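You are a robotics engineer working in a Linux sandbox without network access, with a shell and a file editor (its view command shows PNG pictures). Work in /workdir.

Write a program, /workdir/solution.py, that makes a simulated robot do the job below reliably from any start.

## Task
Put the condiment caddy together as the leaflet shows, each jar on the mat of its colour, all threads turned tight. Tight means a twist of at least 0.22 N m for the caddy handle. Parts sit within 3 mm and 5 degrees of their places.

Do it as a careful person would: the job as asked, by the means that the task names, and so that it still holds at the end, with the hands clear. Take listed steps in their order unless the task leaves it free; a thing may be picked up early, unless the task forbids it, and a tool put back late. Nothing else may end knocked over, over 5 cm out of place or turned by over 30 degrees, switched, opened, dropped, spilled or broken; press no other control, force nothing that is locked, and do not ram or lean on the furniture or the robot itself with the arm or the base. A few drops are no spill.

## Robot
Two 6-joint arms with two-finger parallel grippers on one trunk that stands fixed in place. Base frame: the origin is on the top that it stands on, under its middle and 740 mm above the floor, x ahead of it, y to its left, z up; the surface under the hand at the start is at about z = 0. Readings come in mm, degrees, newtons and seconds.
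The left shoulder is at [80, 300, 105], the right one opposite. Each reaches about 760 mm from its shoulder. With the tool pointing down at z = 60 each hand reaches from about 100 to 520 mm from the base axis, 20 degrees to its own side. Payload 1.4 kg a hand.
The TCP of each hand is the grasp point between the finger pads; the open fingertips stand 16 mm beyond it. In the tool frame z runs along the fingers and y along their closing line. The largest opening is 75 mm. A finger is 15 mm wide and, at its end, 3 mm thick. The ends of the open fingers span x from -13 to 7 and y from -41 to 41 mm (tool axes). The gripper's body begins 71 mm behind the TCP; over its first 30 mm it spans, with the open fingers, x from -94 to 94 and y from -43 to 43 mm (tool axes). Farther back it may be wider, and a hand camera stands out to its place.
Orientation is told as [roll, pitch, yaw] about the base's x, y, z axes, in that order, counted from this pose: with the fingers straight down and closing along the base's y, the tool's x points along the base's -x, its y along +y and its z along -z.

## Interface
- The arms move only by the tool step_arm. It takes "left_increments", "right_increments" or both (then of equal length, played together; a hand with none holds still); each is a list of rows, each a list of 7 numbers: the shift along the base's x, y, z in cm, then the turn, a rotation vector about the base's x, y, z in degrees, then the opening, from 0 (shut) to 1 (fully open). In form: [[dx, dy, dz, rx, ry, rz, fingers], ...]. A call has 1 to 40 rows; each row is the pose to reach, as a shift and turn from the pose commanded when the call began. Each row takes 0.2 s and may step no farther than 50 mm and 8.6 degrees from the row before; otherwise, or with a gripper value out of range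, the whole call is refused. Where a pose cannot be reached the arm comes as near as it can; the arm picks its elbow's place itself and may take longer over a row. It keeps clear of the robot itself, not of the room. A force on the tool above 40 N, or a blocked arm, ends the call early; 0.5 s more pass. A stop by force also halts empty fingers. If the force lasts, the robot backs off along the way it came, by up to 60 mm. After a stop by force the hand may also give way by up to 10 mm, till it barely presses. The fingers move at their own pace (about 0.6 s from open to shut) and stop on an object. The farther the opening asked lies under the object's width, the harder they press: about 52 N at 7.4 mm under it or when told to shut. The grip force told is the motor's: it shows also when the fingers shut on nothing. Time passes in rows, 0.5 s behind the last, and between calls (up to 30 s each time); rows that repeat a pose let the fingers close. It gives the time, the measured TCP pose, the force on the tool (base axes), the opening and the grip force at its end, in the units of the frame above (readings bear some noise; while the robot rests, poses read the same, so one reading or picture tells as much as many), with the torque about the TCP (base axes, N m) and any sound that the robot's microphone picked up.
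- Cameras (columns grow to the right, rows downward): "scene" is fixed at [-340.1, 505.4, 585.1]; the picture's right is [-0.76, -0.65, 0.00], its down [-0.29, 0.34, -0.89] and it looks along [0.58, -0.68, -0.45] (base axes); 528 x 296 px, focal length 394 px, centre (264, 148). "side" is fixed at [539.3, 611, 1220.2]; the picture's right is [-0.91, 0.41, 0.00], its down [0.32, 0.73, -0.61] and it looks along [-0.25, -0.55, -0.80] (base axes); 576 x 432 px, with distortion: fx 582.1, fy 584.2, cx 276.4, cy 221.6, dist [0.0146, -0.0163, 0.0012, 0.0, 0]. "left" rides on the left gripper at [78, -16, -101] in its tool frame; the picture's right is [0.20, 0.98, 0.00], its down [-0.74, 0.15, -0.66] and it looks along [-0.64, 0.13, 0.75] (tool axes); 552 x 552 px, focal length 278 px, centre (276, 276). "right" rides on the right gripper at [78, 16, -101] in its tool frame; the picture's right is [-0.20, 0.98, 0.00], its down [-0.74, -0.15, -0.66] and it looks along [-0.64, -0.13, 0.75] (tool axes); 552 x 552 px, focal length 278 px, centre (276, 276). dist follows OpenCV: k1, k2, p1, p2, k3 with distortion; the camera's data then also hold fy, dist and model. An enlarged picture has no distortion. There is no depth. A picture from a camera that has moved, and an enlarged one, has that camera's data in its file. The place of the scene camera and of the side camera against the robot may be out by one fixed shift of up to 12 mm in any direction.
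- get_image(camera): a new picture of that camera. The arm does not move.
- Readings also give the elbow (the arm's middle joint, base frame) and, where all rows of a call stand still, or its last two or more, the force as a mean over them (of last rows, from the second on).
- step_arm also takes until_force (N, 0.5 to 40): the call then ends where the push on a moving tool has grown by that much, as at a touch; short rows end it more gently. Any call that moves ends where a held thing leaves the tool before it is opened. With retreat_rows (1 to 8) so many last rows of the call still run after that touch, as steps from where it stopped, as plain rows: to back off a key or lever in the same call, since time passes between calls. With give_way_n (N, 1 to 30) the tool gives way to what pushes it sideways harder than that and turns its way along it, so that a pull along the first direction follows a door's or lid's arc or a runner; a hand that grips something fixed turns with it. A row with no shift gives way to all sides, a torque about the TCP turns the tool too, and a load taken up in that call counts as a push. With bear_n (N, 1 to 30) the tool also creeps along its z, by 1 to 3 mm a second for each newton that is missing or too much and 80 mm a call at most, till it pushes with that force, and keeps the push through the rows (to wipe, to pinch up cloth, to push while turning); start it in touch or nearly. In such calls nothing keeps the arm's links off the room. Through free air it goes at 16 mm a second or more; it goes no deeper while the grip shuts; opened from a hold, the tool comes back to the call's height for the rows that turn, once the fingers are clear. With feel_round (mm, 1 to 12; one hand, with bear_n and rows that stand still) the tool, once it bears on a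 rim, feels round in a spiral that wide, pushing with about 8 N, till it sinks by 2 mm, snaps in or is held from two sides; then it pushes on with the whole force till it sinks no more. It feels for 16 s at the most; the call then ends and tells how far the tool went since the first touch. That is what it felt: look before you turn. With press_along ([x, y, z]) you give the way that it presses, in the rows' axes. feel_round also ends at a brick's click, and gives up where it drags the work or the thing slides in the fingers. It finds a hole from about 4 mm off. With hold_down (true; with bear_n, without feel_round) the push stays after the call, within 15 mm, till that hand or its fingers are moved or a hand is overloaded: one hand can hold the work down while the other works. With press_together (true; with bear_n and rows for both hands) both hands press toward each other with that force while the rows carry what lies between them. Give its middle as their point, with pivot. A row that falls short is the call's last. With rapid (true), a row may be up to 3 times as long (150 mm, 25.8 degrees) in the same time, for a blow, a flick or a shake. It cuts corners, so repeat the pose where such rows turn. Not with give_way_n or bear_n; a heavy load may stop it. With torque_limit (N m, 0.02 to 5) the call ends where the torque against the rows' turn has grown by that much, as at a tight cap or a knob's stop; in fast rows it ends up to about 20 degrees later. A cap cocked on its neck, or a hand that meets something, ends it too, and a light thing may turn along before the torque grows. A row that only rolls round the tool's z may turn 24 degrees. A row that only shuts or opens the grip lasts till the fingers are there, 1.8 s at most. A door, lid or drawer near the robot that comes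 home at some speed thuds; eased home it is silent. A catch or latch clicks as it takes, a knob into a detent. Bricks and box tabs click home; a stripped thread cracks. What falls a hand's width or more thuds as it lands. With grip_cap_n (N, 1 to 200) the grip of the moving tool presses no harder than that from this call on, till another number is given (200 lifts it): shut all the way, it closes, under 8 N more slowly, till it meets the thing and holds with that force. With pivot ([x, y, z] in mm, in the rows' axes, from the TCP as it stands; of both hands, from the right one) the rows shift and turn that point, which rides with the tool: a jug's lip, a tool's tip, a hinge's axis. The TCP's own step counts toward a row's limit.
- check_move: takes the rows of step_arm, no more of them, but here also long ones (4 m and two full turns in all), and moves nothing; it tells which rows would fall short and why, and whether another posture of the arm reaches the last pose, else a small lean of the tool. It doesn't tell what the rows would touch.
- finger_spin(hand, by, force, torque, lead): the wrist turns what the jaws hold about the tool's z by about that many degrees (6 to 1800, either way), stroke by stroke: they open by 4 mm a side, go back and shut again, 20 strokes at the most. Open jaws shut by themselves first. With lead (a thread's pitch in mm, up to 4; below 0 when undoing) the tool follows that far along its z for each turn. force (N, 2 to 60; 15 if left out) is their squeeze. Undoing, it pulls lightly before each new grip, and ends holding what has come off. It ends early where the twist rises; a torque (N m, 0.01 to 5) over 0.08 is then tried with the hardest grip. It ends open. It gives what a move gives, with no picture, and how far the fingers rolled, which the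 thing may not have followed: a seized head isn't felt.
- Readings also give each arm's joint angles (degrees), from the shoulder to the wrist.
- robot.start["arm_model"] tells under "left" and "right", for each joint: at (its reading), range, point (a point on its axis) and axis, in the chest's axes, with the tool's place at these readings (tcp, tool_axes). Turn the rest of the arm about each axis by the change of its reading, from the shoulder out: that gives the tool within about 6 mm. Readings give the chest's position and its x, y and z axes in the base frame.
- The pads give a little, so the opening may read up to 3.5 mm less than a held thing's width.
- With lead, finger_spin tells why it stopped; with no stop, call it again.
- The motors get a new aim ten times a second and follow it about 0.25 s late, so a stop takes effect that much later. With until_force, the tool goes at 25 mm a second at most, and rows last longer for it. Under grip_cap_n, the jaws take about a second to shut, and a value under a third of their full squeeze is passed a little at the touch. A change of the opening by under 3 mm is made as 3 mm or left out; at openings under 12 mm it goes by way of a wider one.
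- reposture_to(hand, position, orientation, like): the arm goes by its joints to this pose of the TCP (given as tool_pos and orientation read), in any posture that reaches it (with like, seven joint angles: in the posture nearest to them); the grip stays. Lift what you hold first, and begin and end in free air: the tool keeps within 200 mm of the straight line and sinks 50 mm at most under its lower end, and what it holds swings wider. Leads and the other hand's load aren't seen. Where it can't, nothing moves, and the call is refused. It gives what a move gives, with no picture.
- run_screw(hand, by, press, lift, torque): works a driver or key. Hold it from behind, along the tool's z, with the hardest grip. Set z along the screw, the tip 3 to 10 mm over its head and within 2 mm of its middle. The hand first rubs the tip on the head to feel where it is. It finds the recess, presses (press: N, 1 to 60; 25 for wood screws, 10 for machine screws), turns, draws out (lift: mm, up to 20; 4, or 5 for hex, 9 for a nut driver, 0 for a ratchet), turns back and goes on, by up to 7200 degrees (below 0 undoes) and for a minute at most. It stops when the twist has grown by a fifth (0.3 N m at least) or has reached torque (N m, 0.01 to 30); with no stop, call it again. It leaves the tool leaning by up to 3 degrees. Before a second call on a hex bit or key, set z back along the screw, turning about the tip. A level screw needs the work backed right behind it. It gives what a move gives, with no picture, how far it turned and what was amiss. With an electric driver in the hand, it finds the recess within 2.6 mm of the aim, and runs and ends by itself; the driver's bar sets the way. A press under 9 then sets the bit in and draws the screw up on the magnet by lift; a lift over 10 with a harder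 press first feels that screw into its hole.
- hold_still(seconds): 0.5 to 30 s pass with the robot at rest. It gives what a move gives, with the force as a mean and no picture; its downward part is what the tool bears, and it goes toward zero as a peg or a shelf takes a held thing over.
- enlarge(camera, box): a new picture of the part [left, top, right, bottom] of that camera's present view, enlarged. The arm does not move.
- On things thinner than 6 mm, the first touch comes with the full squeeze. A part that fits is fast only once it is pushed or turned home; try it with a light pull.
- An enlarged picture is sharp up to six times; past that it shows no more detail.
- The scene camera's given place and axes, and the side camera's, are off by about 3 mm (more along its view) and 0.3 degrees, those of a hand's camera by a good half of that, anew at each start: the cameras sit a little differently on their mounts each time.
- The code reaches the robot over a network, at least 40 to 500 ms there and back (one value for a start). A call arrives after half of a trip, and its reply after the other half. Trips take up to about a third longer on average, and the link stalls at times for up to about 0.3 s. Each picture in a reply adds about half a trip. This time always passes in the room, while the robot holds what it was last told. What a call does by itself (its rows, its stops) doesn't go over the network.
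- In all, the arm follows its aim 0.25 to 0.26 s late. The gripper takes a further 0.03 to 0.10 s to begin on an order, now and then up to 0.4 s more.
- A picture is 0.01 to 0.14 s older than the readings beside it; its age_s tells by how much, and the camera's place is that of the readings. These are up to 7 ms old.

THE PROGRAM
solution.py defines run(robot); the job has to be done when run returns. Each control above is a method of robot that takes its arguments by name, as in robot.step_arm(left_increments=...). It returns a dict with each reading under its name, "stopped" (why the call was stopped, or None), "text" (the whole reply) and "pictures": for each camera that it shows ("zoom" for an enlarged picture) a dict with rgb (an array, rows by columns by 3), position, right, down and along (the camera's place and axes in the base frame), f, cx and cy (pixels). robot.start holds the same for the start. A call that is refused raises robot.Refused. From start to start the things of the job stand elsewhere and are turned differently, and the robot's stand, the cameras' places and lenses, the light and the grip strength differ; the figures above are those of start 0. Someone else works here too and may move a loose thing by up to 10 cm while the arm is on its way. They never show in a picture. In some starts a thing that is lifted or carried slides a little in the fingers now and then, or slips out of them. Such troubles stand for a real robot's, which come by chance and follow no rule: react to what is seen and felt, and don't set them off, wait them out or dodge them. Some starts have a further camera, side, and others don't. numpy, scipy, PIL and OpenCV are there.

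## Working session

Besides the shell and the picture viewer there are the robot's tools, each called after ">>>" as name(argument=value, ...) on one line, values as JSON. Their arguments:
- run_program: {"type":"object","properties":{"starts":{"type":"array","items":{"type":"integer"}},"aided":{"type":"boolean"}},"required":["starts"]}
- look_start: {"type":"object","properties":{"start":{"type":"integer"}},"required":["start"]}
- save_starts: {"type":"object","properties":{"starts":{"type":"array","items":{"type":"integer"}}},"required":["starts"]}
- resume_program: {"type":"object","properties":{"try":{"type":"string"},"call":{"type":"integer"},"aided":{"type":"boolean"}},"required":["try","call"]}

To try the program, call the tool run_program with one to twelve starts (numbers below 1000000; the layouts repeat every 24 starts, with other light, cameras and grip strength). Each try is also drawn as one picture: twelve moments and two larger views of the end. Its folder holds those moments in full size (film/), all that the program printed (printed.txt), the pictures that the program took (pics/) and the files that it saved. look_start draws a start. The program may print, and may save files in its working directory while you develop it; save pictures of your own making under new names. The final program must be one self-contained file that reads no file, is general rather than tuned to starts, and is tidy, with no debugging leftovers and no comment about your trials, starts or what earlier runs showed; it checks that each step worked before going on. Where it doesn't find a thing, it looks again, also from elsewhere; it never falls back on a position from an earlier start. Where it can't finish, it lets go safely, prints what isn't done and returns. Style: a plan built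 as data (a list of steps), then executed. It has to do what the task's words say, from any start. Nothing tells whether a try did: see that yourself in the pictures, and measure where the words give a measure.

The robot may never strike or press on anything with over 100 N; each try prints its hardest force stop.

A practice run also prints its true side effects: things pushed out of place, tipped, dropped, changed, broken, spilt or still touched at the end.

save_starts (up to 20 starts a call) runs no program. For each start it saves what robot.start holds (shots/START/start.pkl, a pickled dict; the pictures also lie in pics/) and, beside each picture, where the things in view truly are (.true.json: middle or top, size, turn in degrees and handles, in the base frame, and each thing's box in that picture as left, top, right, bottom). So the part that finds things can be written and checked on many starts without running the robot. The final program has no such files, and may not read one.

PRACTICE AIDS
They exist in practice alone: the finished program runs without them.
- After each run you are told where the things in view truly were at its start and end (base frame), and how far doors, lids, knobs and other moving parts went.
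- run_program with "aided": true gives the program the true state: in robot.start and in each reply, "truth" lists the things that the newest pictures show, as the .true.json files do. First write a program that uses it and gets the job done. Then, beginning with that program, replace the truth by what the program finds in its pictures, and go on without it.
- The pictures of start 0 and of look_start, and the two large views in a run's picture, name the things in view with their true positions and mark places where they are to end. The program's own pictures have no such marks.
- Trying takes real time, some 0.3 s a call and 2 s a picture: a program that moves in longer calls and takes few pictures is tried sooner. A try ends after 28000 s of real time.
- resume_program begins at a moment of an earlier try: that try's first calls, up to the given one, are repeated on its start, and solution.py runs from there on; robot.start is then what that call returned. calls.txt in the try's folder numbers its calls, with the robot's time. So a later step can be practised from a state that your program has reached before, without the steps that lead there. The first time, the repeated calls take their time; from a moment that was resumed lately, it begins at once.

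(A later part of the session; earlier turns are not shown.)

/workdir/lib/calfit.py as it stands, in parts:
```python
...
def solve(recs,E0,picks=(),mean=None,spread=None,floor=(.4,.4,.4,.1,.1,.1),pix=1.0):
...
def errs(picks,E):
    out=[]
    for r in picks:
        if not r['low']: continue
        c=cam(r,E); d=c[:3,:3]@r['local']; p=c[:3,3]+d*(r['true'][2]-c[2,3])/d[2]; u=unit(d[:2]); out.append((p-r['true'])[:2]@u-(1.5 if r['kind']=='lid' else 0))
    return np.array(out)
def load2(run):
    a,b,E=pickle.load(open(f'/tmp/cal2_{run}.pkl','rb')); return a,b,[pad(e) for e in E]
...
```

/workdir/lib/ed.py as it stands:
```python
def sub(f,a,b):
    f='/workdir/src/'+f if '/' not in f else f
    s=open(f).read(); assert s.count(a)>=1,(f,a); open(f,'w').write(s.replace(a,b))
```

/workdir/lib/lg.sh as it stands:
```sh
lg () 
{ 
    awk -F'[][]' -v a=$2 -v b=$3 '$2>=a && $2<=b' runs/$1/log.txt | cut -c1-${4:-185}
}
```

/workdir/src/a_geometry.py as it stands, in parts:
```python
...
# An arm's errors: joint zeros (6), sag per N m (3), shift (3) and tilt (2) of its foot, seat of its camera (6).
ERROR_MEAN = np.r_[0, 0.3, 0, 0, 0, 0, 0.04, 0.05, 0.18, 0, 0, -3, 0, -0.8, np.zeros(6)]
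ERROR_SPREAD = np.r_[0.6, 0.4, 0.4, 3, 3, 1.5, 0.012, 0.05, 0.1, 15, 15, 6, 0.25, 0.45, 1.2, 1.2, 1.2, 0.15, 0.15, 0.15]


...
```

```bash
cd /workdir && python3 - <<'E'
import sys; sys.path.insert(0,'lib')
from ed import sub
sub('a_geometry.py','''ERROR_MEAN = np.r_[0, 0.3, 0, 0, 0, 0, 0.04, 0.05, 0.18, 0, 0, -3, 0, -0.8, np.zeros(6)]
ERROR_SPREAD = np.r_[0.6, 0.4, 0.4, 3, 3, 1.5, 0.012, 0.05, 0.1, 15, 15, 6, 0.25, 0.45, 1.2, 1.2, 1.2, 0.15, 0.15, 0.15]
''','''ERROR_MEAN = np.r_[0, 0.2, -0.15, 0, 0, 0, 0.04, 0.04, 0.2, 0, 0, -4, 0, -0.6, np.zeros(6)]
ERROR_SPREAD = np.r_[0.5, 0.35, 0.3, 3, 2.5, 3, 0.01, 0.04, 0.07, 15, 10, 5, 0.2, 0.35, 1.2, 1.2, 1.2, 0.15, 0.15, 0.15]
''')
E
cat > lib/calfit3.py <<'E'
import sys; sys.path.insert(0,'/workdir/lib')
from calfit import *
for run in sys.argv[1:]:
    recs,picks,E0=load2(run); sv=[r for r in recs if r['tag']=='survey' and r['kind']=='base']
    s=run[4:]+' n %d %d'%(sum(r['arm']=='left' for r in sv),sum(r['arm']=='right' for r in sv))
    for fl in ((.4,.4,.4,.1,.1,.1),(.6,.6,.3,.1,.1,.1),(.6,.6,.4,.2,.2,.15),(.6,.6,.3,.05,.05,.1)):
        E,r=solve(sv,E0,floor=fl); e=errs(picks,E); s+=' | %.1f/%.1f'%(np.sqrt((e**2).mean()),abs(e).max())
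        if fl[0]==.4: keep=e; E1=E
    print(s); print('    ',' '.join('%s%s(%d,%d):%.1f'%(p['arm'][0],p['kind'].split()[-1][:3],*p['true'][:2],x) for p,x in zip([p for p in picks if p['low']],keep)),np.round(E1[:,12:14].ravel(),2).tolist(),flush=True)
E
(timeout 560 python3 lib/calfit3.py 022_start0 022_start2 022_start5 022_start8 022_start11 > /tmp/a.txt &  timeout 560 python3 lib/calfit3.py 022_start1 022_start3 022_start7 022_start9 > /tmp/b.txt; wait); cat /tmp/a.txt /tmp/b.txt
```

```text
start0 n 8 13 | 1.2/2.5 | 1.5/3.5 | 1.3/2.7 | 1.6/4.1
     rpil(241,-418):-0.7 rpil(187,-257):-0.7 rpil(381,-667):-0.2 rpil(313,-404):-0.3 rpla(491,63):1.3 rjar(110,-533):0.0 rjar(168,82):2.0 rlid(269,87):-0.1 rlid(369,-741):2.5 rlid(207,249):1.2 [0.12, -0.29, -0.03, -0.49]
start2 n 13 12 | 2.1/4.2 | 2.1/4.4 | 2.2/4.4 | 2.1/4.4
     rpil(226,-331):-0.6 lpil(344,289):1.4 lpil(451,34):-0.8 rpil(453,-179):-2.4 lpil(152,31):-0.7 lpla(509,486):4.2 ljar(210,396):3.6 ljar(185,-89):0.2 ljar(262,3):0.5 llid(140,575):2.8 llid(305,423):1.8 rlid(347,-273):-1.0 [0.12, -0.35, -0.1, -0.18]
start5 n 8 11 | 1.3/2.0 | 1.3/2.4 | 1.4/2.2 | 1.3/2.5
     rpil(306,-550):0.7 rpil(178,-620):0.5 rpil(469,-688):-1.7 rpil(337,-476):0.2 rjar(355,-100):0.1 rlid(228,7):-2.0 rlid(370,-740):-1.8 llid(134,218):-1.1 rlid(210,31):-1.4 [0.15, -0.48, 0.16, -1.19]
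start8 n 10 12 | 3.7/4.6 | 3.9/5.0 | 3.7/4.5 | 4.2/5.4
     rpil(224,-465):4.6 rpil(492,-495):4.5 rpil(488,-251):0.8 [0.18, -0.62, -0.42, -1.04]
start11 n 8 12 | 0.6/1.0 | 1.0/1.8 | 0.6/0.9 | 1.1/1.8
     rpil(407,-353):0.4 rpil(164,-414):-0.0 rpil(285,-644):0.6 rpil(449,-644):1.0 [0.04, -0.56, -0.23, -0.54]
start1 n 11 10 | 1.0/1.9 | 1.1/2.1 | 0.9/1.7 | 1.2/2.4
     rpil(321,-474):-0.5 rpil(242,-227):-0.6 rpil(165,-255):-1.0 rpil(463,-244):-0.1 lpla(393,389):1.8 ljar(122,21):-1.1 rjar(485,-423):0.8 ljar(286,178):0.6 llid(420,143):0.3 rlid(115,-140):-0.7 rlid(128,126):1.9 [0.2, -0.08, -0.16, -0.33]
start3 n 10 11 | 1.2/2.2 | 1.1/2.2 | 1.1/2.2 | 1.2/2.5
     rpil(366,-30):-0.8 rpil(448,-398):-0.7 rpil(306,-451):-0.6 lpil(462,-11):0.1 lpla(483,298):1.8 ljar(179,227):0.4 rjar(431,-85):0.8 ljar(294,313):1.1 llid(235,405):-0.3 rlid(393,-494):-2.2 llid(393,80):-1.9 [0.36, -0.77, -0.11, -0.39]
start7 n 10 12 | 1.1/3.0 | 1.0/2.4 | 1.2/3.3 | 0.9/2.1
     rpil(193,-411):-0.7 rpil(264,-663):0.1 rpil(451,-495):-0.4 rpil(419,-674):0.8 rpla(503,41):-0.4 rjar(338,8):-0.1 rlid(112,-95):-0.5 llid(346,178):-3.0 rlid(489,-594):-0.7 [0.32, -0.51, -0.16, -1.17]
start9 n 14 10 | 1.1/2.3 | 1.2/2.6 | 1.2/2.2 | 1.2/3.0
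     lpil(246,62):0.3 lpil(206,-201):0.9 rpil(467,-26):-1.1 lpil(313,-45):-1.0 lpla(522,470):2.3 ljar(321,419):-0.4 ljar(315,45):0.1 llid(270,531):-1.4 llid(84,565):-1.5 llid(107,-163):-0.3 [0.05, -0.77, -0.38, -1.08]
```

```bash
cd /workdir && for s in 0 1 2 3 5 7 8 9 11; do echo "== $s"; grep -E "TROUBLE|NOTE|TRUTHMOVE|END" runs/022_start$s/log.txt | grep -v "as asked\|NOTE the push\|NOTE force on" | cut -c1-170 | head -30; done; cat lib/slides.py
```

```text
== 0
[96] TRUTHMOVE brass pillar [ 398. -265.   64.] 1
[114] TRUTHMOVE brass pillar [ 317. -185.   68.] 1
[132] TRUTHMOVE brass pillar [ 319. -350.   66.] 6
[133] TROUBLE the pillar has slipped out of the hand
[135] TRUTHMOVE brass pillar [ 318. -350.  168.] 0
[137] TRUTHMOVE brass pillar [ 319. -349.  189.] 0
[141] TRUTHMOVE brass pillar [ 160. -569.  216.] 0
[163] TRUTHMOVE brass pillar [163.  51. 245.] 47
[165] TRUTHMOVE brass pillar [349. -70. 247.] 48
[167] TRUTHMOVE brass pillar [ 426. -277.  248.] 48
[169] TRUTHMOVE brass pillar [ 378. -489.  248.] 49
[171] TRUTHMOVE brass pillar [ 209. -637.  246.] 49
[173] TRUTHMOVE brass pillar [  46. -666.  246.] 48
[175] TRUTHMOVE brass pillar [ 256. -611.  245.] 48
[177] TRUTHMOVE brass pillar [ 399. -443.  253.] 49
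[179] TRUTHMOVE brass pillar [ 419. -222.  246.] 49
[181] TRUTHMOVE brass pillar [334. -56. 251.] 49
[183] TRUTHMOVE brass pillar [334. -56.   9.] 90
[199] TROUBLE no pillar is seen
[254] TRUTHMOVE brass pillar [ 233. -268.   72.] 0
[272] TRUTHMOVE ring plate [ 318. -264.  120.] 0
[309] TRUTHMOVE fish sauce jar [ 362. -222.  116.] 1
[330] TRUTHMOVE chilli flake jar [ 275. -310.  117.] 1
[349] TRUTHMOVE sugar jar [ 359. -308.  113.] 0
[367] TRUTHMOVE jar lid [ 271. -223.  135.] 1
[385] TRUTHMOVE jar lid [ 358. -223.  131.] 2
[404] TRUTHMOVE jar lid [ 270. -311.  130.] 2
[440] TRUTHMOVE condiment spoon [ 398. -181.  140.] 1
[459] TRUTHMOVE condiment spoon [ 401. -345.  139.] 1
[479] TRUTHMOVE condiment spoon [ 236. -184.  139.] 1
== 1
[94] TRUTHMOVE brass pillar [392.  24.  67.] 0
[111] TRUTHMOVE brass pillar [290. -34.  69.] 0
[129] TRUTHMOVE brass pillar [450. -75.  64.] 1
[148] TRUTHMOVE brass pillar [ 352. -132.   71.] 0
[167] TRUTHMOVE ring plate [375. -54. 113.] 1
[206] TRUTHMOVE fish sauce jar [337.  -4. 117.] 0
[226] TRUTHMOVE chilli flake jar [ 401. -111.  114.] 1
[249] TRUTHMOVE sugar jar [425. -23. 113.] 1
[289] TRUTHMOVE jar lid [338.  -3. 135.] 0
[309] TRUTHMOVE jar lid [ 403. -108.  127.] 1
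[327] TRUTHMOVE jar lid [422. -23. 132.] 3
[345] TRUTHMOVE condiment spoon [310.  46. 141.] 1
[369] TRUTHMOVE condiment spoon [469.   3. 140.] 2
[393] TRUTHMOVE condiment spoon [ 269. -113.  138.] 1
[417] TRUTHMOVE condiment spoon [ 429. -154.  138.] 1
[513] NOTE stopped in row 7 (right hand): the torque grew by the amount asked; the commanded pose is now the measured one ['stopped in row 7 (right hand): the torque grew
[517] NOTE stopped in row 3 (right hand): the torque grew by the amount asked; the commanded pose is now the measured one ['stopped in row 3 (right hand): the torque grew
[521] END real 1183 calls 966 cpu 102 sim 1040
== 2
[100] TRUTHMOVE brass pillar [318.  72.  63.] 0
[118] TRUTHMOVE brass pillar [397. 156.  69.] 0
[135] TRUTHMOVE brass pillar [233. 154.  71.] 0
[155] TRUTHMOVE brass pillar [152.  32.  50.] 1
[173] TRUTHMOVE brass pillar [314. 235.  73.] 1
[190] TRUTHMOVE ring plate [315. 158. 119.] 0
[226] TRUTHMOVE fish sauce jar [360. 112. 111.] 0
[244] TRUTHMOVE chilli flake jar [268. 200. 116.] 0
[263] TRUTHMOVE sugar jar [271. 111. 117.] 0
[281] TRUTHMOVE jar lid [361. 200. 131.] 1
[298] TRUTHMOVE jar lid [360. 110. 130.] 0
[310] TROUBLE the fingers do not get round the lid
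[328] TRUTHMOVE jar lid [273. 201. 131.] 1
[368] TRUTHMOVE condiment spoon [398.  71. 135.] 3
[388] TRUTHMOVE condiment spoon [234.  74. 134.] 2
[410] TRUTHMOVE condiment spoon [396. 236. 138.] 2
[431] TRUTHMOVE condiment spoon [232. 240. 137.] 3
[512] NOTE stopped in row 10 (left hand): the torque grew by the amount asked; the commanded pose is now the measured one ['stopped in row 10 (left hand): the torque grew
[516] NOTE stopped in row 3 (left hand): the torque grew by the amount asked; the commanded pose is now the measured one ['stopped in row 3 (left hand): the torque grew b
[520] END real 1216 calls 960 cpu 128 sim 1101
== 3
[102] TRUTHMOVE brass pillar [236.  86.  68.] 0
[121] TRUTHMOVE brass pillar [138.  19.  68.] 1
[140] TRUTHMOVE brass pillar [303.  -9.  70.] 1
[159] TRUTHMOVE brass pillar [206. -78.  63.] 2
[179] TRUTHMOVE ring plate [222.   5. 120.] 1
[220] TRUTHMOVE fish sauce jar [186.  52. 112.] 1
[241] TRUTHMOVE chilli flake jar [259. -47. 113.] 0
[261] TRUTHMOVE sugar jar [272.  36. 114.] 1
[281] TRUTHMOVE jar lid [169. -30. 128.] 1
[307] TRUTHMOVE jar lid [187.  57. 129.] 1
[342] TRUTHMOVE jar lid [274.  38. 131.] 2
[362] TRUTHMOVE condiment spoon [156. 103. 138.] 1
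[386] TRUTHMOVE condiment spoon [317.  71. 140.] 0
[417] TRUTHMOVE condiment spoon [125. -57. 138.] 2
[437] TRUTHMOVE condiment spoon [286. -90. 139.] 1
[522] NOTE stopped in row 15 (left hand): the torque grew by the amount asked; the commanded pose is now the measured one ['stopped in row 15 (left hand): the torque grew
[526] NOTE stopped in row 3 (left hand): the torque grew by the amount asked; the commanded pose is now the measured one ['stopped in row 3 (left hand): the torque grew b
[530] END real 1232 calls 1007 cpu 111 sim 1136
== 5
[103] TRUTHMOVE brass pillar [ 306. -358.   72.] 2
[122] TRUTHMOVE brass pillar [ 379. -272.   76.] 3
[143] TRUTHMOVE brass pillar [ 214. -277.   73.] 5
[164] TROUBLE the fingers do not get round the pillar
[171] TROUBLE no hand can bring a pillar to its place
[226] TRUTHMOVE brass pillar [ 297. -198.   68.] 2
[244] TRUTHMOVE ring plate [ 299. -273.  121.] 1
[291] TRUTHMOVE fish sauce jar [ 345. -320.  116.] 2
[305] TROUBLE the red jar is not where it was
[322] TRUTHMOVE chilli flake jar [ 249. -236.  121.] 1
[341] TRUTHMOVE sugar jar [ 259. -325.  115.] 1
[376] TRUTHMOVE jar lid [ 344. -318.  135.] 1
[394] TRUTHMOVE jar lid [ 252. -235.  136.] 3
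[406] TROUBLE the fingers do not get round the lid
[423] TRUTHMOVE jar lid [208.  31.  38.] 0
[441] TRUTHMOVE jar lid [ 257. -323.  137.] 1
[454] TROUBLE the spoon is not where it was
[466] TROUBLE the spoon is not where it was
[486] TRUTHMOVE condiment spoon [ 384. -354.  137.] 1
[502] TROUBLE the spoon is not where it was
[514] TROUBLE the spoon is not where it was
[526] TROUBLE the spoon is not where it was
[535] TROUBLE the spoon is not where it was
[553] TRUTHMOVE condiment spoon [ 222. -360.  143.] 7
[560] NOTE stopped in row 7 (right hand): the held thing left the tool; the commanded pose is now the measured one ['stopped in row 7 (right hand): the held thing left th
[560] TROUBLE the right arm was stopped: stopped in row 7 (right hand): the held thing left the tool; the commanded pose is now the measured one
[618] TRUTHMOVE condiment spoon [ 223. -366.  136.] 2
[636] TROUBLE the right arm cannot reach a pose on its way
[637] END real 1256 calls 945 cpu 173 sim 1157
== 7
[108] TRUTHMOVE brass pillar [ 301. -304.   68.] 0
[127] TRUTHMOVE brass pillar [ 370. -215.   76.] 3
[150] TRUTHMOVE brass pillar [ 212. -228.   75.] 1
[170] TRUTHMOVE brass pillar [ 284. -146.   72.] 3
[188] TRUTHMOVE ring plate [ 294. -223.  124.] 1
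[234] TRUTHMOVE fish sauce jar [ 336. -261.  119.] 0
[244] TRUTHMOVE chilli flake jar [ 185. -666.   35.] 0
[245] TRUTHMOVE chilli flake jar [ 186. -680.   35.] 0
[245] TROUBLE the red jar is not where it was
[246] TRUTHMOVE chilli flake jar [ 186. -696.   35.] 0
[265] TRUTHMOVE chilli flake jar [ 242. -186.  120.] 1
[284] TRUTHMOVE sugar jar [ 254. -268.  117.] 1
[303] TRUTHMOVE jar lid [ 331. -174.  133.] 1
[340] TRUTHMOVE jar lid [ 245. -182.  127.] 3
[359] TRUTHMOVE jar lid [ 253. -269.  131.] 3
[377] TRUTHMOVE condiment spoon [ 384. -299.  132.] 4
[430] TRUTHMOVE condiment spoon [ 223. -310.  135.] 4
[449] TRUTHMOVE condiment spoon [ 370. -132.  135.] 4
[507] TROUBLE the spoon does not go in
[508] END real 1070 calls 858 cpu 103 sim 821
== 8
[104] TRUTHMOVE brass pillar [ 403. -120.   56.] 4
[105] TROUBLE the pillar has slipped out of the hand
[107] TRUTHMOVE brass pillar [ 400. -108.  173.] 20
[109] TRUTHMOVE brass pillar [ 408. -114.  191.] 21
[111] TRUTHMOVE brass pillar [ 406. -125.  175.] 21
[113] TRUTHMOVE brass pillar [ 172. -559.  209.] 15
[147] TRUTHMOVE brass pillar [178.  38. 226.] 26
[149] TRUTHMOVE brass pillar [346. -82. 239.] 28
[151] TRUTHMOVE brass pillar [ 428. -275.  236.] 29
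[153] TRUTHMOVE brass pillar [ 376. -483.  239.] 29
[155] TRUTHMOVE brass pillar [ 214. -616.  235.] 29
[157] TRUTHMOVE brass pillar [  67. -652.  224.] 23
[159] TRUTHMOVE brass pillar [ 262. -589.  227.] 25
[161] TRUTHMOVE brass pillar [ 401. -432.  235.] 25
[163] TRUTHMOVE brass pillar [ 421. -222.  228.] 26
[165] TRUTHMOVE brass pillar [335. -63. 232.] 26
[167] TRUTHMOVE brass pillar [ 24. -56.   9.] 90
[177] TRUTHMOVE brass pillar [ 398. -117.   65.] 1
[199] TRUTHMOVE brass pillar [320. -30.  62.] 1
[219] TRUTHMOVE brass pillar [ 310. -199.   68.] 3
[227] TROUBLE no pillar is seen
[269] TROUBLE no hand can bring a pillar to its place
[311] TROUBLE no hand can bring a pillar to its place
[353] TROUBLE no hand can bring a pillar to its place
[395] TROUBLE no hand can bring a pillar to its place
[437] TROUBLE no hand can bring a pillar to its place
[479] TROUBLE no hand can bring a pillar to its place
[521] TROUBLE no hand can bring a pillar to its place
[563] TROUBLE it has been tried too often
[564] END real 1402 calls 931 cpu 339 sim 1442
== 9
[107] TRUTHMOVE brass pillar [317. 221.  70.] 1
[125] TRUTHMOVE brass pillar [226. 299.  75.] 2
[131] TRUTHMOVE brass pillar [248. 308.  31.] 90
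[145] TRUTHMOVE brass pillar [237. 145.  62.] 2
[171] TRUTHMOVE brass pillar [146. 216.  74.] 0
[190] TRUTHMOVE ring plate [234. 222. 117.] 0
[228] TRUTHMOVE fish sauce jar [278. 263. 114.] 0
[246] TRUTHMOVE chilli flake jar [189. 175. 119.] 1
[264] TRUTHMOVE sugar jar [279. 179. 113.] 1
[282] TRUTHMOVE jar lid [188. 264. 135.] 0
[301] TRUTHMOVE jar lid [278. 266. 134.] 0
[317] NOTE None []
[317] TROUBLE the fingers do not get round the lid
[330] NOTE None []
[330] TROUBLE the fingers do not get round the lid
[349] TRUTHMOVE jar lid [188. 179. 133.] 1
[391] TRUTHMOVE condiment spoon [316. 302. 135.] 1
[412] TRUTHMOVE condiment spoon [322. 146. 133.] 0
[429] TROUBLE no hand can bring a spoon to its place
[471] TROUBLE no hand can bring a spoon to its place
[513] TROUBLE no hand can bring a spoon to its place
[555] TROUBLE no hand can bring a spoon to its place
[597] TROUBLE no hand can bring a spoon to its place
[639] TROUBLE no hand can bring a spoon to its place
[681] TROUBLE no hand can bring a spoon to its place
[723] TROUBLE no hand can bring a spoon to its place
[765] TROUBLE it has been tried too often
[766] END real 1406 calls 1156 cpu 140 sim 1634
== 11
[102] TRUTHMOVE brass pillar [ 260. -193.   71.] 1
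[119] TRUTHMOVE brass pillar [ 168. -263.   71.] 0
[137] TRUTHMOVE brass pillar [ 330. -280.   69.] 1
[155] TRUTHMOVE brass pillar [ 254. -345.   31.] 90
[155] NOTE stopped in row 30 (right hand): the held thing left the tool; the commanded pose is now the measured one ['stopped in row 30 (right hand): the held thing left 
[155] TROUBLE the right arm was stopped: stopped in row 30 (right hand): the held thing left the tool; the commanded pose is now the measured one
[204] TROUBLE no pillar is seen
[246] TROUBLE no pillar is seen
[288] TROUBLE no pillar is seen
[330] TROUBLE no pillar is seen
[372] TROUBLE no pillar is seen
[414] TROUBLE no pillar is seen
[456] TROUBLE no pillar is seen
[498] TROUBLE it has been tried too often
[499] END real 1035 calls 761 cpu 147 sim 1040
import sys,re,glob
for f in sorted(sum((glob.glob(f'/workdir/runs/{r}*/log.txt') for r in sys.argv[1:]),[])):
    out=[]
    for l in open(f):
        m=re.match(r'\[(\d+)\]\s+fit#(\d+) (.*) held q([\d.]+) moved \[(.*?)\]',l)
        if m:
            v=[float(x) for x in m[5].split()]; e=re.findall(r'err \[(.*?)\]',l); e=[float(x) for x in e[-1].split()] if e else [0]
            if ('| taken' in l and (abs(v[2])>3 or max(map(abs,v[3:]))>5)) or float(m[4])<0.4 or max(map(abs,e))>5: out.append(f"[{m[1]}]#{m[2]} {m[3]} q{m[4]} {'T' if '| taken' in l else 's'} {v[0]},{v[2]},{v[4]},{v[5]} e{e}")
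    print('==',f.split('/')[-2]); print('\n'.join('   '+o for o in out))
```

```bash
cd /workdir && . lib/lg.sh; lg 022_start0 120 134 200; echo; lg 022_start8 90 105 200; echo; lg 022_start11 143 156 200; echo; lg 022_start5 536 562 200
```

```text
[120]     r 2 rows  at [ 314.7 -185.8   44.6] miss [ 0.1 -0.2  0.2  0.   0.   0. ] F [-0.1  1.1 -0.1] T [-2.  0.  5.] w31.0 
[121]     r 7 rows  at [ 312.8 -185.8  100.1] miss [-1.9  0.  -4.4  0.3  0.1  0.1] F [-0.1 -0.2 -0.3] T [ 2. -4. -1.] w31.0 
[122]   fit#16 base  q0.98 moved [ 0.3 -0.6 -0.  -0.   0.  -0.2] at [ 317.2 -266.1   -0.2] err [-0.8 -0.1 -1.1] tilt 0 yaw -0
[122]   fit#17 pillar  q1.00 moved [ 1.4 -0.  -0.   0.   0.  -0. ] at [ 316.7 -183.6   13.3] err [-0.3  0.2  0.3] tilt 0
[122] SNAP pillar 3 t=254
[122] CARRY pillar 3 r 5.0 [ 380. -667.] [485.   4.  20.  -0.] [260.  -4.  20.   0.] 
[123]     r 19 rows  at [ 379.7 -663.8   91.4] miss [ 1.4  1.5  1.  -0.1 -0.2  0. ] F [-2.5  1.6 -0.5] T [ 0.  1. -3.] w31.0 
[124]   fit#18 pillar  q1.00 moved [0.5 0.1 0.1 0.  0.  0. ] at [ 380.8 -667.3    0.2] err [-0.2 -0.3  0.2] tilt 0
[125]     r 5 rows  at [ 378.9 -666.7   59.9] miss [ 0.  -1.4 -0.7 -0.2 -0.2  0. ] F [ 1.7 -1.2  0.4] T [1. 4. 0.] w31.0 
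[126]     r 8 rows {'until_force': 12.0} at [ 378.4 -664.9   34.3] miss [-0.5  0.4  1.6 -0.  -0.   0. ] F [0.1 0.2 0.7] T [6. 4. 0.] w31.0 
[127]   fit#19 pillar  q1.00 moved [-0.  -1.   0.4  0.   0.   0. ] at [ 380.7 -668.3    0.6] err [-0.2 -1.3  0.6] tilt 0
[128]     r 2 rows  at [ 378.3 -665.8   31.4] miss [-0.6  0.5 -1.7  0.2  0.1  0. ] F [-1.   1.9 -0.2] T [-1. -2.  0.] w31.0 
[129]     r 2 rows  at [ 378.2 -666.    31.4] miss [-0.1 -0.2 -0.   0.  -0.  -0. ] F [0.1 1.4 0.2] T [-2. -2. -2.] w17.0 
[130]     r 6 rows  at [ 377.3 -665.2   57.7] miss [-0.9  0.8 -1.6  0.5  0.4 -0.1] F [-2.5  2.7 -1.8] T [-4. -3. -5.] w8.5 
[131]   fit#20 pillar held q1.00 moved [ -3.    0.1 -18.8   0.3   7.   -0. ] at [ 374.9 -662.4    8. ] err [-3.1  0.4  5.8] tilt 2 | taken
[132] TRUTHMOVE brass pillar [ 319. -350.   66.] 6
[132]     r 20 rows  at [ 313.7 -348.5   96.7] miss [-2.  -0.8  1.6 -0.  -0.1  0.3] F [ 1.  -0.3  0.4] T [1. 5. 2.] w8.8 
[133]   fit#21 pillar held q0.95 moved [-0.   0.1 -0.8  0.3 -1.4 -0. ] at [ 317.9 -348.9   46.2] err [-1.6  1.   2.2] tilt 6 | STEADY [ 0.1  0.4  0.   0.3 -0.1 -0. ] err [-2.3  1.2  2.9] tilt 6
[133]   fit#22 base  q0.99 moved [-0.4  0.4  0.1 -0.3 -0.1  0.1] at [ 316.8 -265.7   -0.2] err [-1.2  0.3 -0.7] tilt 0 yaw 0
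[133] TROUBLE the pillar has slipped out of the hand
[134]     r 5 rows  at [ 315.  -348.3  136.3] miss [ 1.3  0.1 -0.4  0.   0.1 -0.1] F [-1.2 -0.5 -1.6] T [ 1. -1.  3.] w8.8 

[94] confirm white jar [107.   -0.1   1.7] True
[94] stock 32 views; missing []
[94]     base [ 315.4 -115.8    0. ] -2 0 err [ 0.4 -0.8 -0.5] tilt 0 yaw 0
[94]     leaflet [ 614.1 -141.1   -0. ] 0 0 
[94]     ring plate [314.1 131.    3.6] 73 0 err [-0.9 -2.   2.9] tilt 0 yaw 0
[94]     rack [ 378.2 -356.    -0.6] -87 0 
[94]     spoon [ 398.7 -264.3    6.5] -86 0 err [ 2.4  0.5 -2.2] tilt 0 yaw 1
[94]     spoon [ 406.8 -390.2    6.4] -86 1 err [ 3.3  0.1 -2.4] tilt 0 yaw 1
[94]     spoon [ 400.7 -306.8    6.5] -86 1 err [ 1.7 -2.5 -2.3] tilt 0 yaw 1
[94]     spoon [ 404.1 -347.9    6.4] -86 1 err [ 2.7  0.2 -2.4] tilt 0 yaw 1
[94]     handle [ 590.4 -480.6   11.4] -130 87 
[94]     lid [303.2 403.8  -1.1] 0 0 err [-3.8  1.8 -1.1] tilt 0
[94]     lid [220.  328.5  -1.3] 0 0 err [-4.   1.5 -1.3] tilt 0
[94]     lid [ 201.8 -542.4    0.7] 0 0 err ?
[94]     lid [ 190.6 -632.7    3. ] 0 0 err [ 4.7 -1.7  3. ] tilt 0
[94]     green jar [152.8 -98.8   3.8] 0 0 
[94]     brown jar [ 48.9 113.9   1.8] 0 0 err [ 0.9 -3.1  1.8] tilt 0
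[94]     red jar [ 233.8 -270.6    1.1] 0 0 err [-0.2 -1.6  1.1] tilt 0
[94]     white jar [107.   -0.1   1.7] 0 0 err [ 1.  -3.1  1.7] tilt 0
[94]     pillar [ 493.5 -494.5   -0.4] 0 0 err [ 1.5  0.5 -0.4] tilt 0
[94]     pillar [ 282.4 -420.9    7.6] -179 90 err [ 2.3 -1.8 -1.4] tilt 90
[94]     pillar [ 488.7 -251.6   -1.5] 0 0 err [ 0.7 -0.6 -1.5] tilt 0
[94]     pillar [ 226.1 -467.1   -0.3] 0 0 err [ 2.1 -2.  -0.3] tilt 0
[94] SNAP pillar 1 t=252
[94] CARRY pillar 1 r 2.8 [ 226. -467.] [236.   0.   0.  -0.] [383.  -0.   0.   0.] 
[95]     l 28 rows  at [142.4 574.7 253.3] miss [-1.6 -1.1  2.1  0.4 -0.3  0. ] F [ 0.6  0.  -3.1] T [ 4. -1.  0.] w0.0 
[96]     r 7 rows  at [ 228.7 -469.3   90.1] miss [ 2.7 -2.4  1.4 -0.2 -0.2  0. ] F [-0.5 -0.6  0.8] T [ 1. -1.  2.] w31.1 
[97]   fit#0 pillar  q1.00 moved [ 0.6  1.2  0.  -0.   0.   0. ] at [ 226.7 -465.9   -0.2] err [ 2.7 -0.9 -0.2] tilt 0
[98]     r 5 rows  at [ 225.8 -466.    57.4] miss [-0.8 -0.3 -1.4  0.1  0.2  0.3] F [ 0.4 -1.2  1.6] T [ 4. -1.  0.] w31.1 
[99]     r 8 rows {'until_force': 12.0} at [ 226.3 -465.5   32. ] miss [-0.3  0.3  1.2 -0.1  0.1 -0.1] F [-1.  -0.5  0.9] T [6. 2. 0.] w31.1 
[100]   fit#1 pillar  q0.96 moved [ 0.1 -0.  -0.  -0.1  0.1  0. ] at [ 226.8 -465.9   -0.3] err [ 2.8 -0.9 -0.3] tilt 0
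[101]     r 2 rows  at [ 226.2 -465.4   31.9] miss [-0.1  0.1 -0.  -0.  -0.1 -0. ] F [ 0.9 -1.3  1.1] T [ 5.  3. -2.] w17.1 
[102]     r 6 rows  at [ 225.4 -464.    57.2] miss [-0.7  1.3 -2.7  0.4  0.4  0. ] F [ 0.2  0.7 -1.6] T [ 0. -2.  1.] w8.7 
[103]   fit#2 pillar held q0.95 moved [ -3.    0.  -10.2   0.    2.9  -0. ] at [ 222.5 -461.    14.8] err [-0.6  2.   9.8] tilt 1 | taken
[104] TRUTHMOVE brass pillar [ 403. -120.   56.] 4
[104]     r 27 rows  at [ 399.4 -118.6   85.8] miss [ 0.8 -0.6 -2.7 -0.1 -0.  -0.2] F [2.3 1.5 1. ] T [-4.  5.  0.] w8.7 
[105]   fit#3 pillar held q0.68 moved [ 0.1 -0.   0.2 -0.  -0.6  0. ] at [ 398.4 -119.2   43.4] err [-4.8  0.8  9.4] tilt 4 | STEADY [-0.  0.  0.  0.  0.  0.] err [-5.1  0.7  9.2] tilt 4
[105]   fit#4 base  q0.94 moved [-1.2  2.2  0.5  0.1  0.3  0.1] at [ 314.1 -113.6    0.5] err [-0.8  1.4 -0.3] tilt 0 yaw 0
[105] TROUBLE the pillar has slipped out of the hand

[143]     r 5 rows {'until_force': 12.0} at [ 330.9 -281.8   41.7] miss [ 0.9 -0.5  1.8 -0.1 -0.2  0.1] F [2.2 0.5 3.1] T [-3.  6.  0.] w17.0 
[143] SNAP put t=310
[144]     r 2 rows  at [ 330.8 -281.9   41.7] miss [-0.1 -0.1 -0.  -0.  -0.  -0. ] F [ 0.2 -0.1  1.4] T [ 3.  0. -1.] w30.9 
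[145]     r 7 rows  at [ 329.7 -281.5  100.1] miss [-1.2  0.4 -1.6  0.   0.7  0.1] F [-1.4  0.9 -1. ] T [ 0. -5.  4.] w30.9 
[146]   fit#25 base  q0.99 moved [-0.4  0.  -0.   0.1  0.1 -0. ] at [ 249.  -272.2    0.6] err [ 0.1  0.8 -0.3] tilt 0 yaw 0
[146]   fit#26 pillar  q0.83 moved [ 0.1  0.1 -0.1  0.  -0.  -0. ] at [ 331.1 -280.5   13.5] err [0.1 0.4 0.5] tilt 0
[146] SNAP pillar 4 t=313
[146] CARRY pillar 4 r 7.4 [ 449. -645.] [516.  27.  30.  -0.] [185. -20.  30.   0.] 
[147]     r 13 rows  at [ 444.  -644.7   89.6] miss [-0.9 -0.7 -0.8  0.  -0.4 -0. ] F [ 4.1 -4.5  1.6] T [ 3. -1.  0.] w30.9 
[148]   fit#27 pillar  q1.00 moved [2.2 1.1 0.1 0.  0.  0. ] at [ 451.  -643.9    0.1] err [2.  0.1 0.1] tilt 0
[149]     r 4 rows  at [ 447.5 -642.3   63.8] miss [ 0.4  0.7  3.2 -0.3 -0.3  0.1] F [ 4.4 -4.5  0.7] T [4. 3. 0.] w30.9 
[150]     r 9 rows {'until_force': 12.0} at [ 447.  -643.    29.7] miss [-0.1 -0.  -2.9  0.1  0.2 -0.1] F [-1.6  1.3  0.5] T [-3.  1. -1.] w30.9 
[151]   fit#28 pillar  q0.93 moved [-0.8 -0.4  0.   0.  -0.   0. ] at [ 450.1 -644.3    0.2] err [ 1.2 -0.3  0.2] tilt 0
[152]     r 2 rows  at [ 447.7 -643.4   30.1] miss [ 0.7 -0.4  0.4 -0.1 -0.2  0.1] F [ 0.4 -0.2  1.1] T [ 5.  2. -1.] w17.0 
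[153]     r 6 rows  at [ 444.5 -640.1   49.8] miss [-3.3  3.3 -8.4  1.   1.   0. ] F [-0.6  0.3 -1.2] T [ 0. -1.  1.] w17.0 
[154]   fit#29 pillar held q0.92 moved [ 0.2  0.5 -0.1  0.3 -1.3 -0. ] at [ 447.5 -639.8   19.7] err [ 1.4 -0.2  0.7] tilt 2 | STEADY [ 0.2  0.7  0.   0.4 -0.1 -0. ] err [ 1.  -0.   0.8] tilt 2
[155] TRUTHMOVE brass pillar [ 254. -345.   31.] 90
[155] NOTE stopped in row 30 (right hand): the held thing left the tool; the commanded pose is now the measured one ['stopped in row 30 (right hand): the held thing left the tool; the commanded pose i
[155] TROUBLE the right arm was stopped: stopped in row 30 (right hand): the held thing left the tool; the commanded pose is now the measured one
[156]     r 5 rows  at [ 241.2 -355.   125.2] miss [ 0.1  0.3 -1.   0.   0.  -0.1] F [-1.9  0.1 -2.3] T [ 0. -3.  2.] w0.0 

[536]     r 5 rows  at [ 450.9 -561.3  211.1] miss [ 0.3 -0.4 -0.4  0.2  0.3  0.1] F [-3.3  4.4 -3.1] T [ 1.  1. -7.] w35.1 
[537]     r 5 rows  at [ 408.7 -531.5  200.2] miss [ 0.3 -0.4  0.1  0.1  0.1  0.3] F [-4.4  3.2 -5.1] T [ 4. -3. -5.] w0.0 
[539]     r 10 rows  at [ 408.8 -530.7  220.4] miss [ 0.4  0.4  0.4  0.  -0.2 -0.1] F [-3.5  2.2 -3.4] T [-4. -2.  4.] w0.0 
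[541]     r 10 rows  at [ 406.4 -529.2  198.7] miss [-2.1  1.9 -1.3  0.6  0.5  0.2] F [-3.4  1.9 -2.1] T [-3. -3.  6.] w0.0 
[542] stock 3 views; missing []
[542]     base [ 301.9 -276.6   -0.8] -87 1 err [ 1.  -0.7 -2. ] tilt 0 yaw -0
[542]     leaflet [ 616.1 -293.    -0.9] 0 0 
[542]     ring plate [ 302.2 -276.8   48.5] -87 0 err [ 1.2  0.2 -0.2] tilt 0 yaw -0
[542]     rack [ 401.9 -491.4    5.1] -71 1 
[542]     spoon [ 442.  -553.1    6.9] -72 7 err [-0.1 -1.6 -2.5] tilt 0 yaw -1
[542]     spoon [ 428.7 -513.     6.5] -72 6 err [-0.2 -0.8 -2.8] tilt 0 yaw -1
[542]     lid [ 347.6 -318.6   84.6] 3 0 err [ 1.7 -0.7 -0.4] tilt 0
[542]     lid [ 343.5 -230.8   85. ] 18 1 err ?
[542]     lid [ 259.2 -322.3   85. ] -12 1 err [ 1.2 -0.4 -0.1] tilt 0
[542]     lid [ 256.5 -235.    84.8] 18 1 err [ 2.5 -0.1 -0.2] tilt 0
[542]     green jar [ 344.2 -230.    21.1] 18 1 
[542]     brown jar [ 349.9 -318.7   20.4] 3 1 err [ 3.   0.2 -1.6] tilt 0
[542]     red jar [ 256.8 -234.8   21.3] -12 1 err [ 2.8 -0.  -0.7] tilt 0
[542]     white jar [ 259.8 -321.6   21.2] -12 1 err [ 0.9  0.2 -0.8] tilt 0
[542]     pillar [ 384.8 -272.7   11.8] 3 1 err [ 0.9 -0.9 -1.2] tilt 0
[542]     pillar [ 220.3 -280.2   12.4] -27 1 err [ 0.4 -0.4 -0.6] tilt 0
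[542]     pillar [ 299.1 -194.8   12.5] 33 1 err [ 1.2  0.  -0.5] tilt 0
[542]     pillar [ 306.3 -358.1   11.5] -12 1 err [ 0.4 -0.3 -1.5] tilt 0
[542]     spoon [ 387.2 -355.9    9.7] -87 2 err [ 1.5 -1.4 -2.1] tilt 0 yaw -0
[542]     handle [ 510.1 -549.2   16.7] -91 86 
[542]     spoon [ 409.1 -438.4   12.5] -71 1 err [ 1.1 -0.5  3.7] tilt 0 yaw 0
[542] CARRY spoon 2 r 10.5 [ 429. -513.] [435.  48.  25.   4.] [174. -52.  29.  -0.] 
[543]     r 17 rows  at [ 436.9 -521.5  171.2] miss [ 1.1 -2.7  1.6 -0.4 -1.  -0.2] F [ 2.6 -2.3  0.2] T [-3. -1. -4.] w35.1 
[544]   fit#168 rack  q0.36 moved [-0.1 -1.8 -0.3 -0.   0.  -0.1] at [ 401.8 -493.2    4.8] 
[544]   fit#169 spoon  q0.72 moved [ 1.2 -3.6  0.1 -3.6  1.5 -0. ] at [ 429.8 -518.4    6.3] err [ 2.3  0.4 -3.1] tilt 0 yaw -1
[545]     r 5 rows  at [ 442.  -517.6  138.1] miss [ 2.4 -0.1 -1.2  0.2  0.1  0. ] F [ 0.8 -0.7  1. ] T [6. 1. 4.] w35.1 
[546]     r 8 rows {'until_force': 12.0} at [ 438.7 -517.5  110.1] miss [-0.9  0.  -1.2  0.3  0.3 -0.1] F [ 4.4 -3.1  2.2] T [4. 9. 1.] w35.1 
[547]   fit#170 rack  q0.48 moved [ 0.3  1.4 -0.9 -0.1  0.1  0. ] at [ 402.1 -491.7    3.9] 
[547]   fit#171 spoon  q0.62 moved [ 0.9 -0.7  0.1 -0.4  1.9  0. ] at [ 431.1 -517.7    5.5] err [ 5.5  2.  -4.3] tilt 0 yaw -1
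[548]     r 2 rows  at [ 443.5 -515.   112.3] miss [-1.   0.9  2.2 -0.4 -0.4  0.4] F [-2.1  1.6 -1.2] T [-4. -1.  0.] w35.1 
[549]     r 2 rows  at [ 445.  -516.4  110.4] miss [ 0.4 -0.5  0.3 -0.1 -0.1  0. ] F [-0.8  0.1 -1.7] T [-1. -2.  3.] w35.1 
[550]     r 2 rows  at [ 444.9 -516.2  110.9] miss [-0.1  0.2  0.5 -0.   0.2 -0.3] F [-0.8  0.2 -0.5] T [-1.  0.  3.] w18.9 
[551]     r 6 rows  at [ 445.1 -515.4  137.7] miss [ 0.1  0.8 -1.2  0.1  0.2 -0. ] F [ 1.8 -2.1  0.4] T [-5.  1. -2.] w18.9 
[552]   fit#172 spoon held q0.87 moved [-0.2 -0.6  1.1 -0.1 -1.3 -0.8] at [ 433.2 -517.    33.2] err [ 6.7  1.7 -3.4] tilt 2 yaw -1 | taken
[553] TRUTHMOVE condiment spoon [ 222. -360.  143.] 7
[553]     r 18 rows  at [ 224.9 -361.5  182.5] miss [ 0.6 -1.5 -0.5 -0.  -0.4 -0.2] F [1.9 1.2 1.6] T [ 0.  1. -3.] w18.9 
[554]   fit#173 spoon held q0.77 moved [-0.2 -0.9  0.5  0.  -0.7 -1.6] at [ 225.1 -365.7   77.9] err [ 2.1 -5.7 -4.8] tilt 7 yaw -3 | STEADY [-0.8 -0.3  0.   0.  -0.1 -1.4] err [ 2.2 -5.4 -5.3] tilt 7
[554]   fit#174 ring plate  q0.82 moved [-0.7 -0.3 -0.1 -0.   0.   0.5] at [ 301.6 -277.1   48.4] err [ 0.6 -0.1 -0.3] tilt 0 yaw 0
[555]     r 5 rows  at [ 225.2 -359.5  166. ] miss [-0.2  1.  -1.1 -0.1  0.   0.2] F [ 0.8 -0.6  1.7] T [-2.  5. -1.] w18.9 
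[556]   fit#175 spoon held q0.86 moved [-0.1 -0.3  0.7  0.1 -0.1 -0.5] at [ 224.2 -363.    61.5] err [ 2.2 -5.7 -5.2] tilt 7 yaw -3 | STEADY [-0.  -0.   0.   0.1 -0.2 -0.4] err [ 2.2 -5.7 -5.9] tilt 7
[556]   fit#176 ring plate  q0.81 moved [ 0.   0.3  0.1 -0.   0.  -0.3] at [ 301.6 -276.8   48.5] err [ 0.6  0.2 -0.2] tilt 0 yaw -0
[557]     r 3 rows  at [ 225.3 -359.5  164.2] miss [-0.1  0.2  1.9 -0.1 -0.2  0.4] F [ 0.4  0.3 -0.5] T [ 0.  7. -1.] w18.9 
[558]     r 5 rows {'until_force': 12.0} at [ 225.3 -359.1  149.3] miss [-0.   0.7 -1.   0.4  0.3 -0.2] F [-0.1 -0.9  0.9] T [-2.  5. -1.] w18.9 
[559]     r 10 rows {'until_force': 12.0} at [ 224.9 -359.   117.6] miss [-0.4  0.7  4.3  0.  -0.2  0. ] F [0.1 1.  4.2] T [12.  8.  2.] w18.9 
[559] SNAP put t=1022
[559] CRANK -40 120
[560] NOTE stopped in row 7 (right hand): the held thing left the tool; the commanded pose is now the measured one ['stopped in row 7 (right hand): the held thing left the tool; the commanded pose is 
[560] TROUBLE the right arm was stopped: stopped in row 7 (right hand): the held thing left the tool; the commanded pose is now the measured one
[561]     r 5 rows  at [ 225.6 -360.9  153.4] miss [-0.5  1.2 -1.4  0.2  0.1 -0. ] F [-0.1 -1.  -1.1] T [ 1.  1. -1.] w0.0 
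[562]     r 13 rows  at [ 228.2 -367.4  200. ] miss [-1.  -0.9  0.  -0.1  0.  -0.1] F [ 0.1  2.2 -1. ] T [-3.  1. -7.] w0.0 
```

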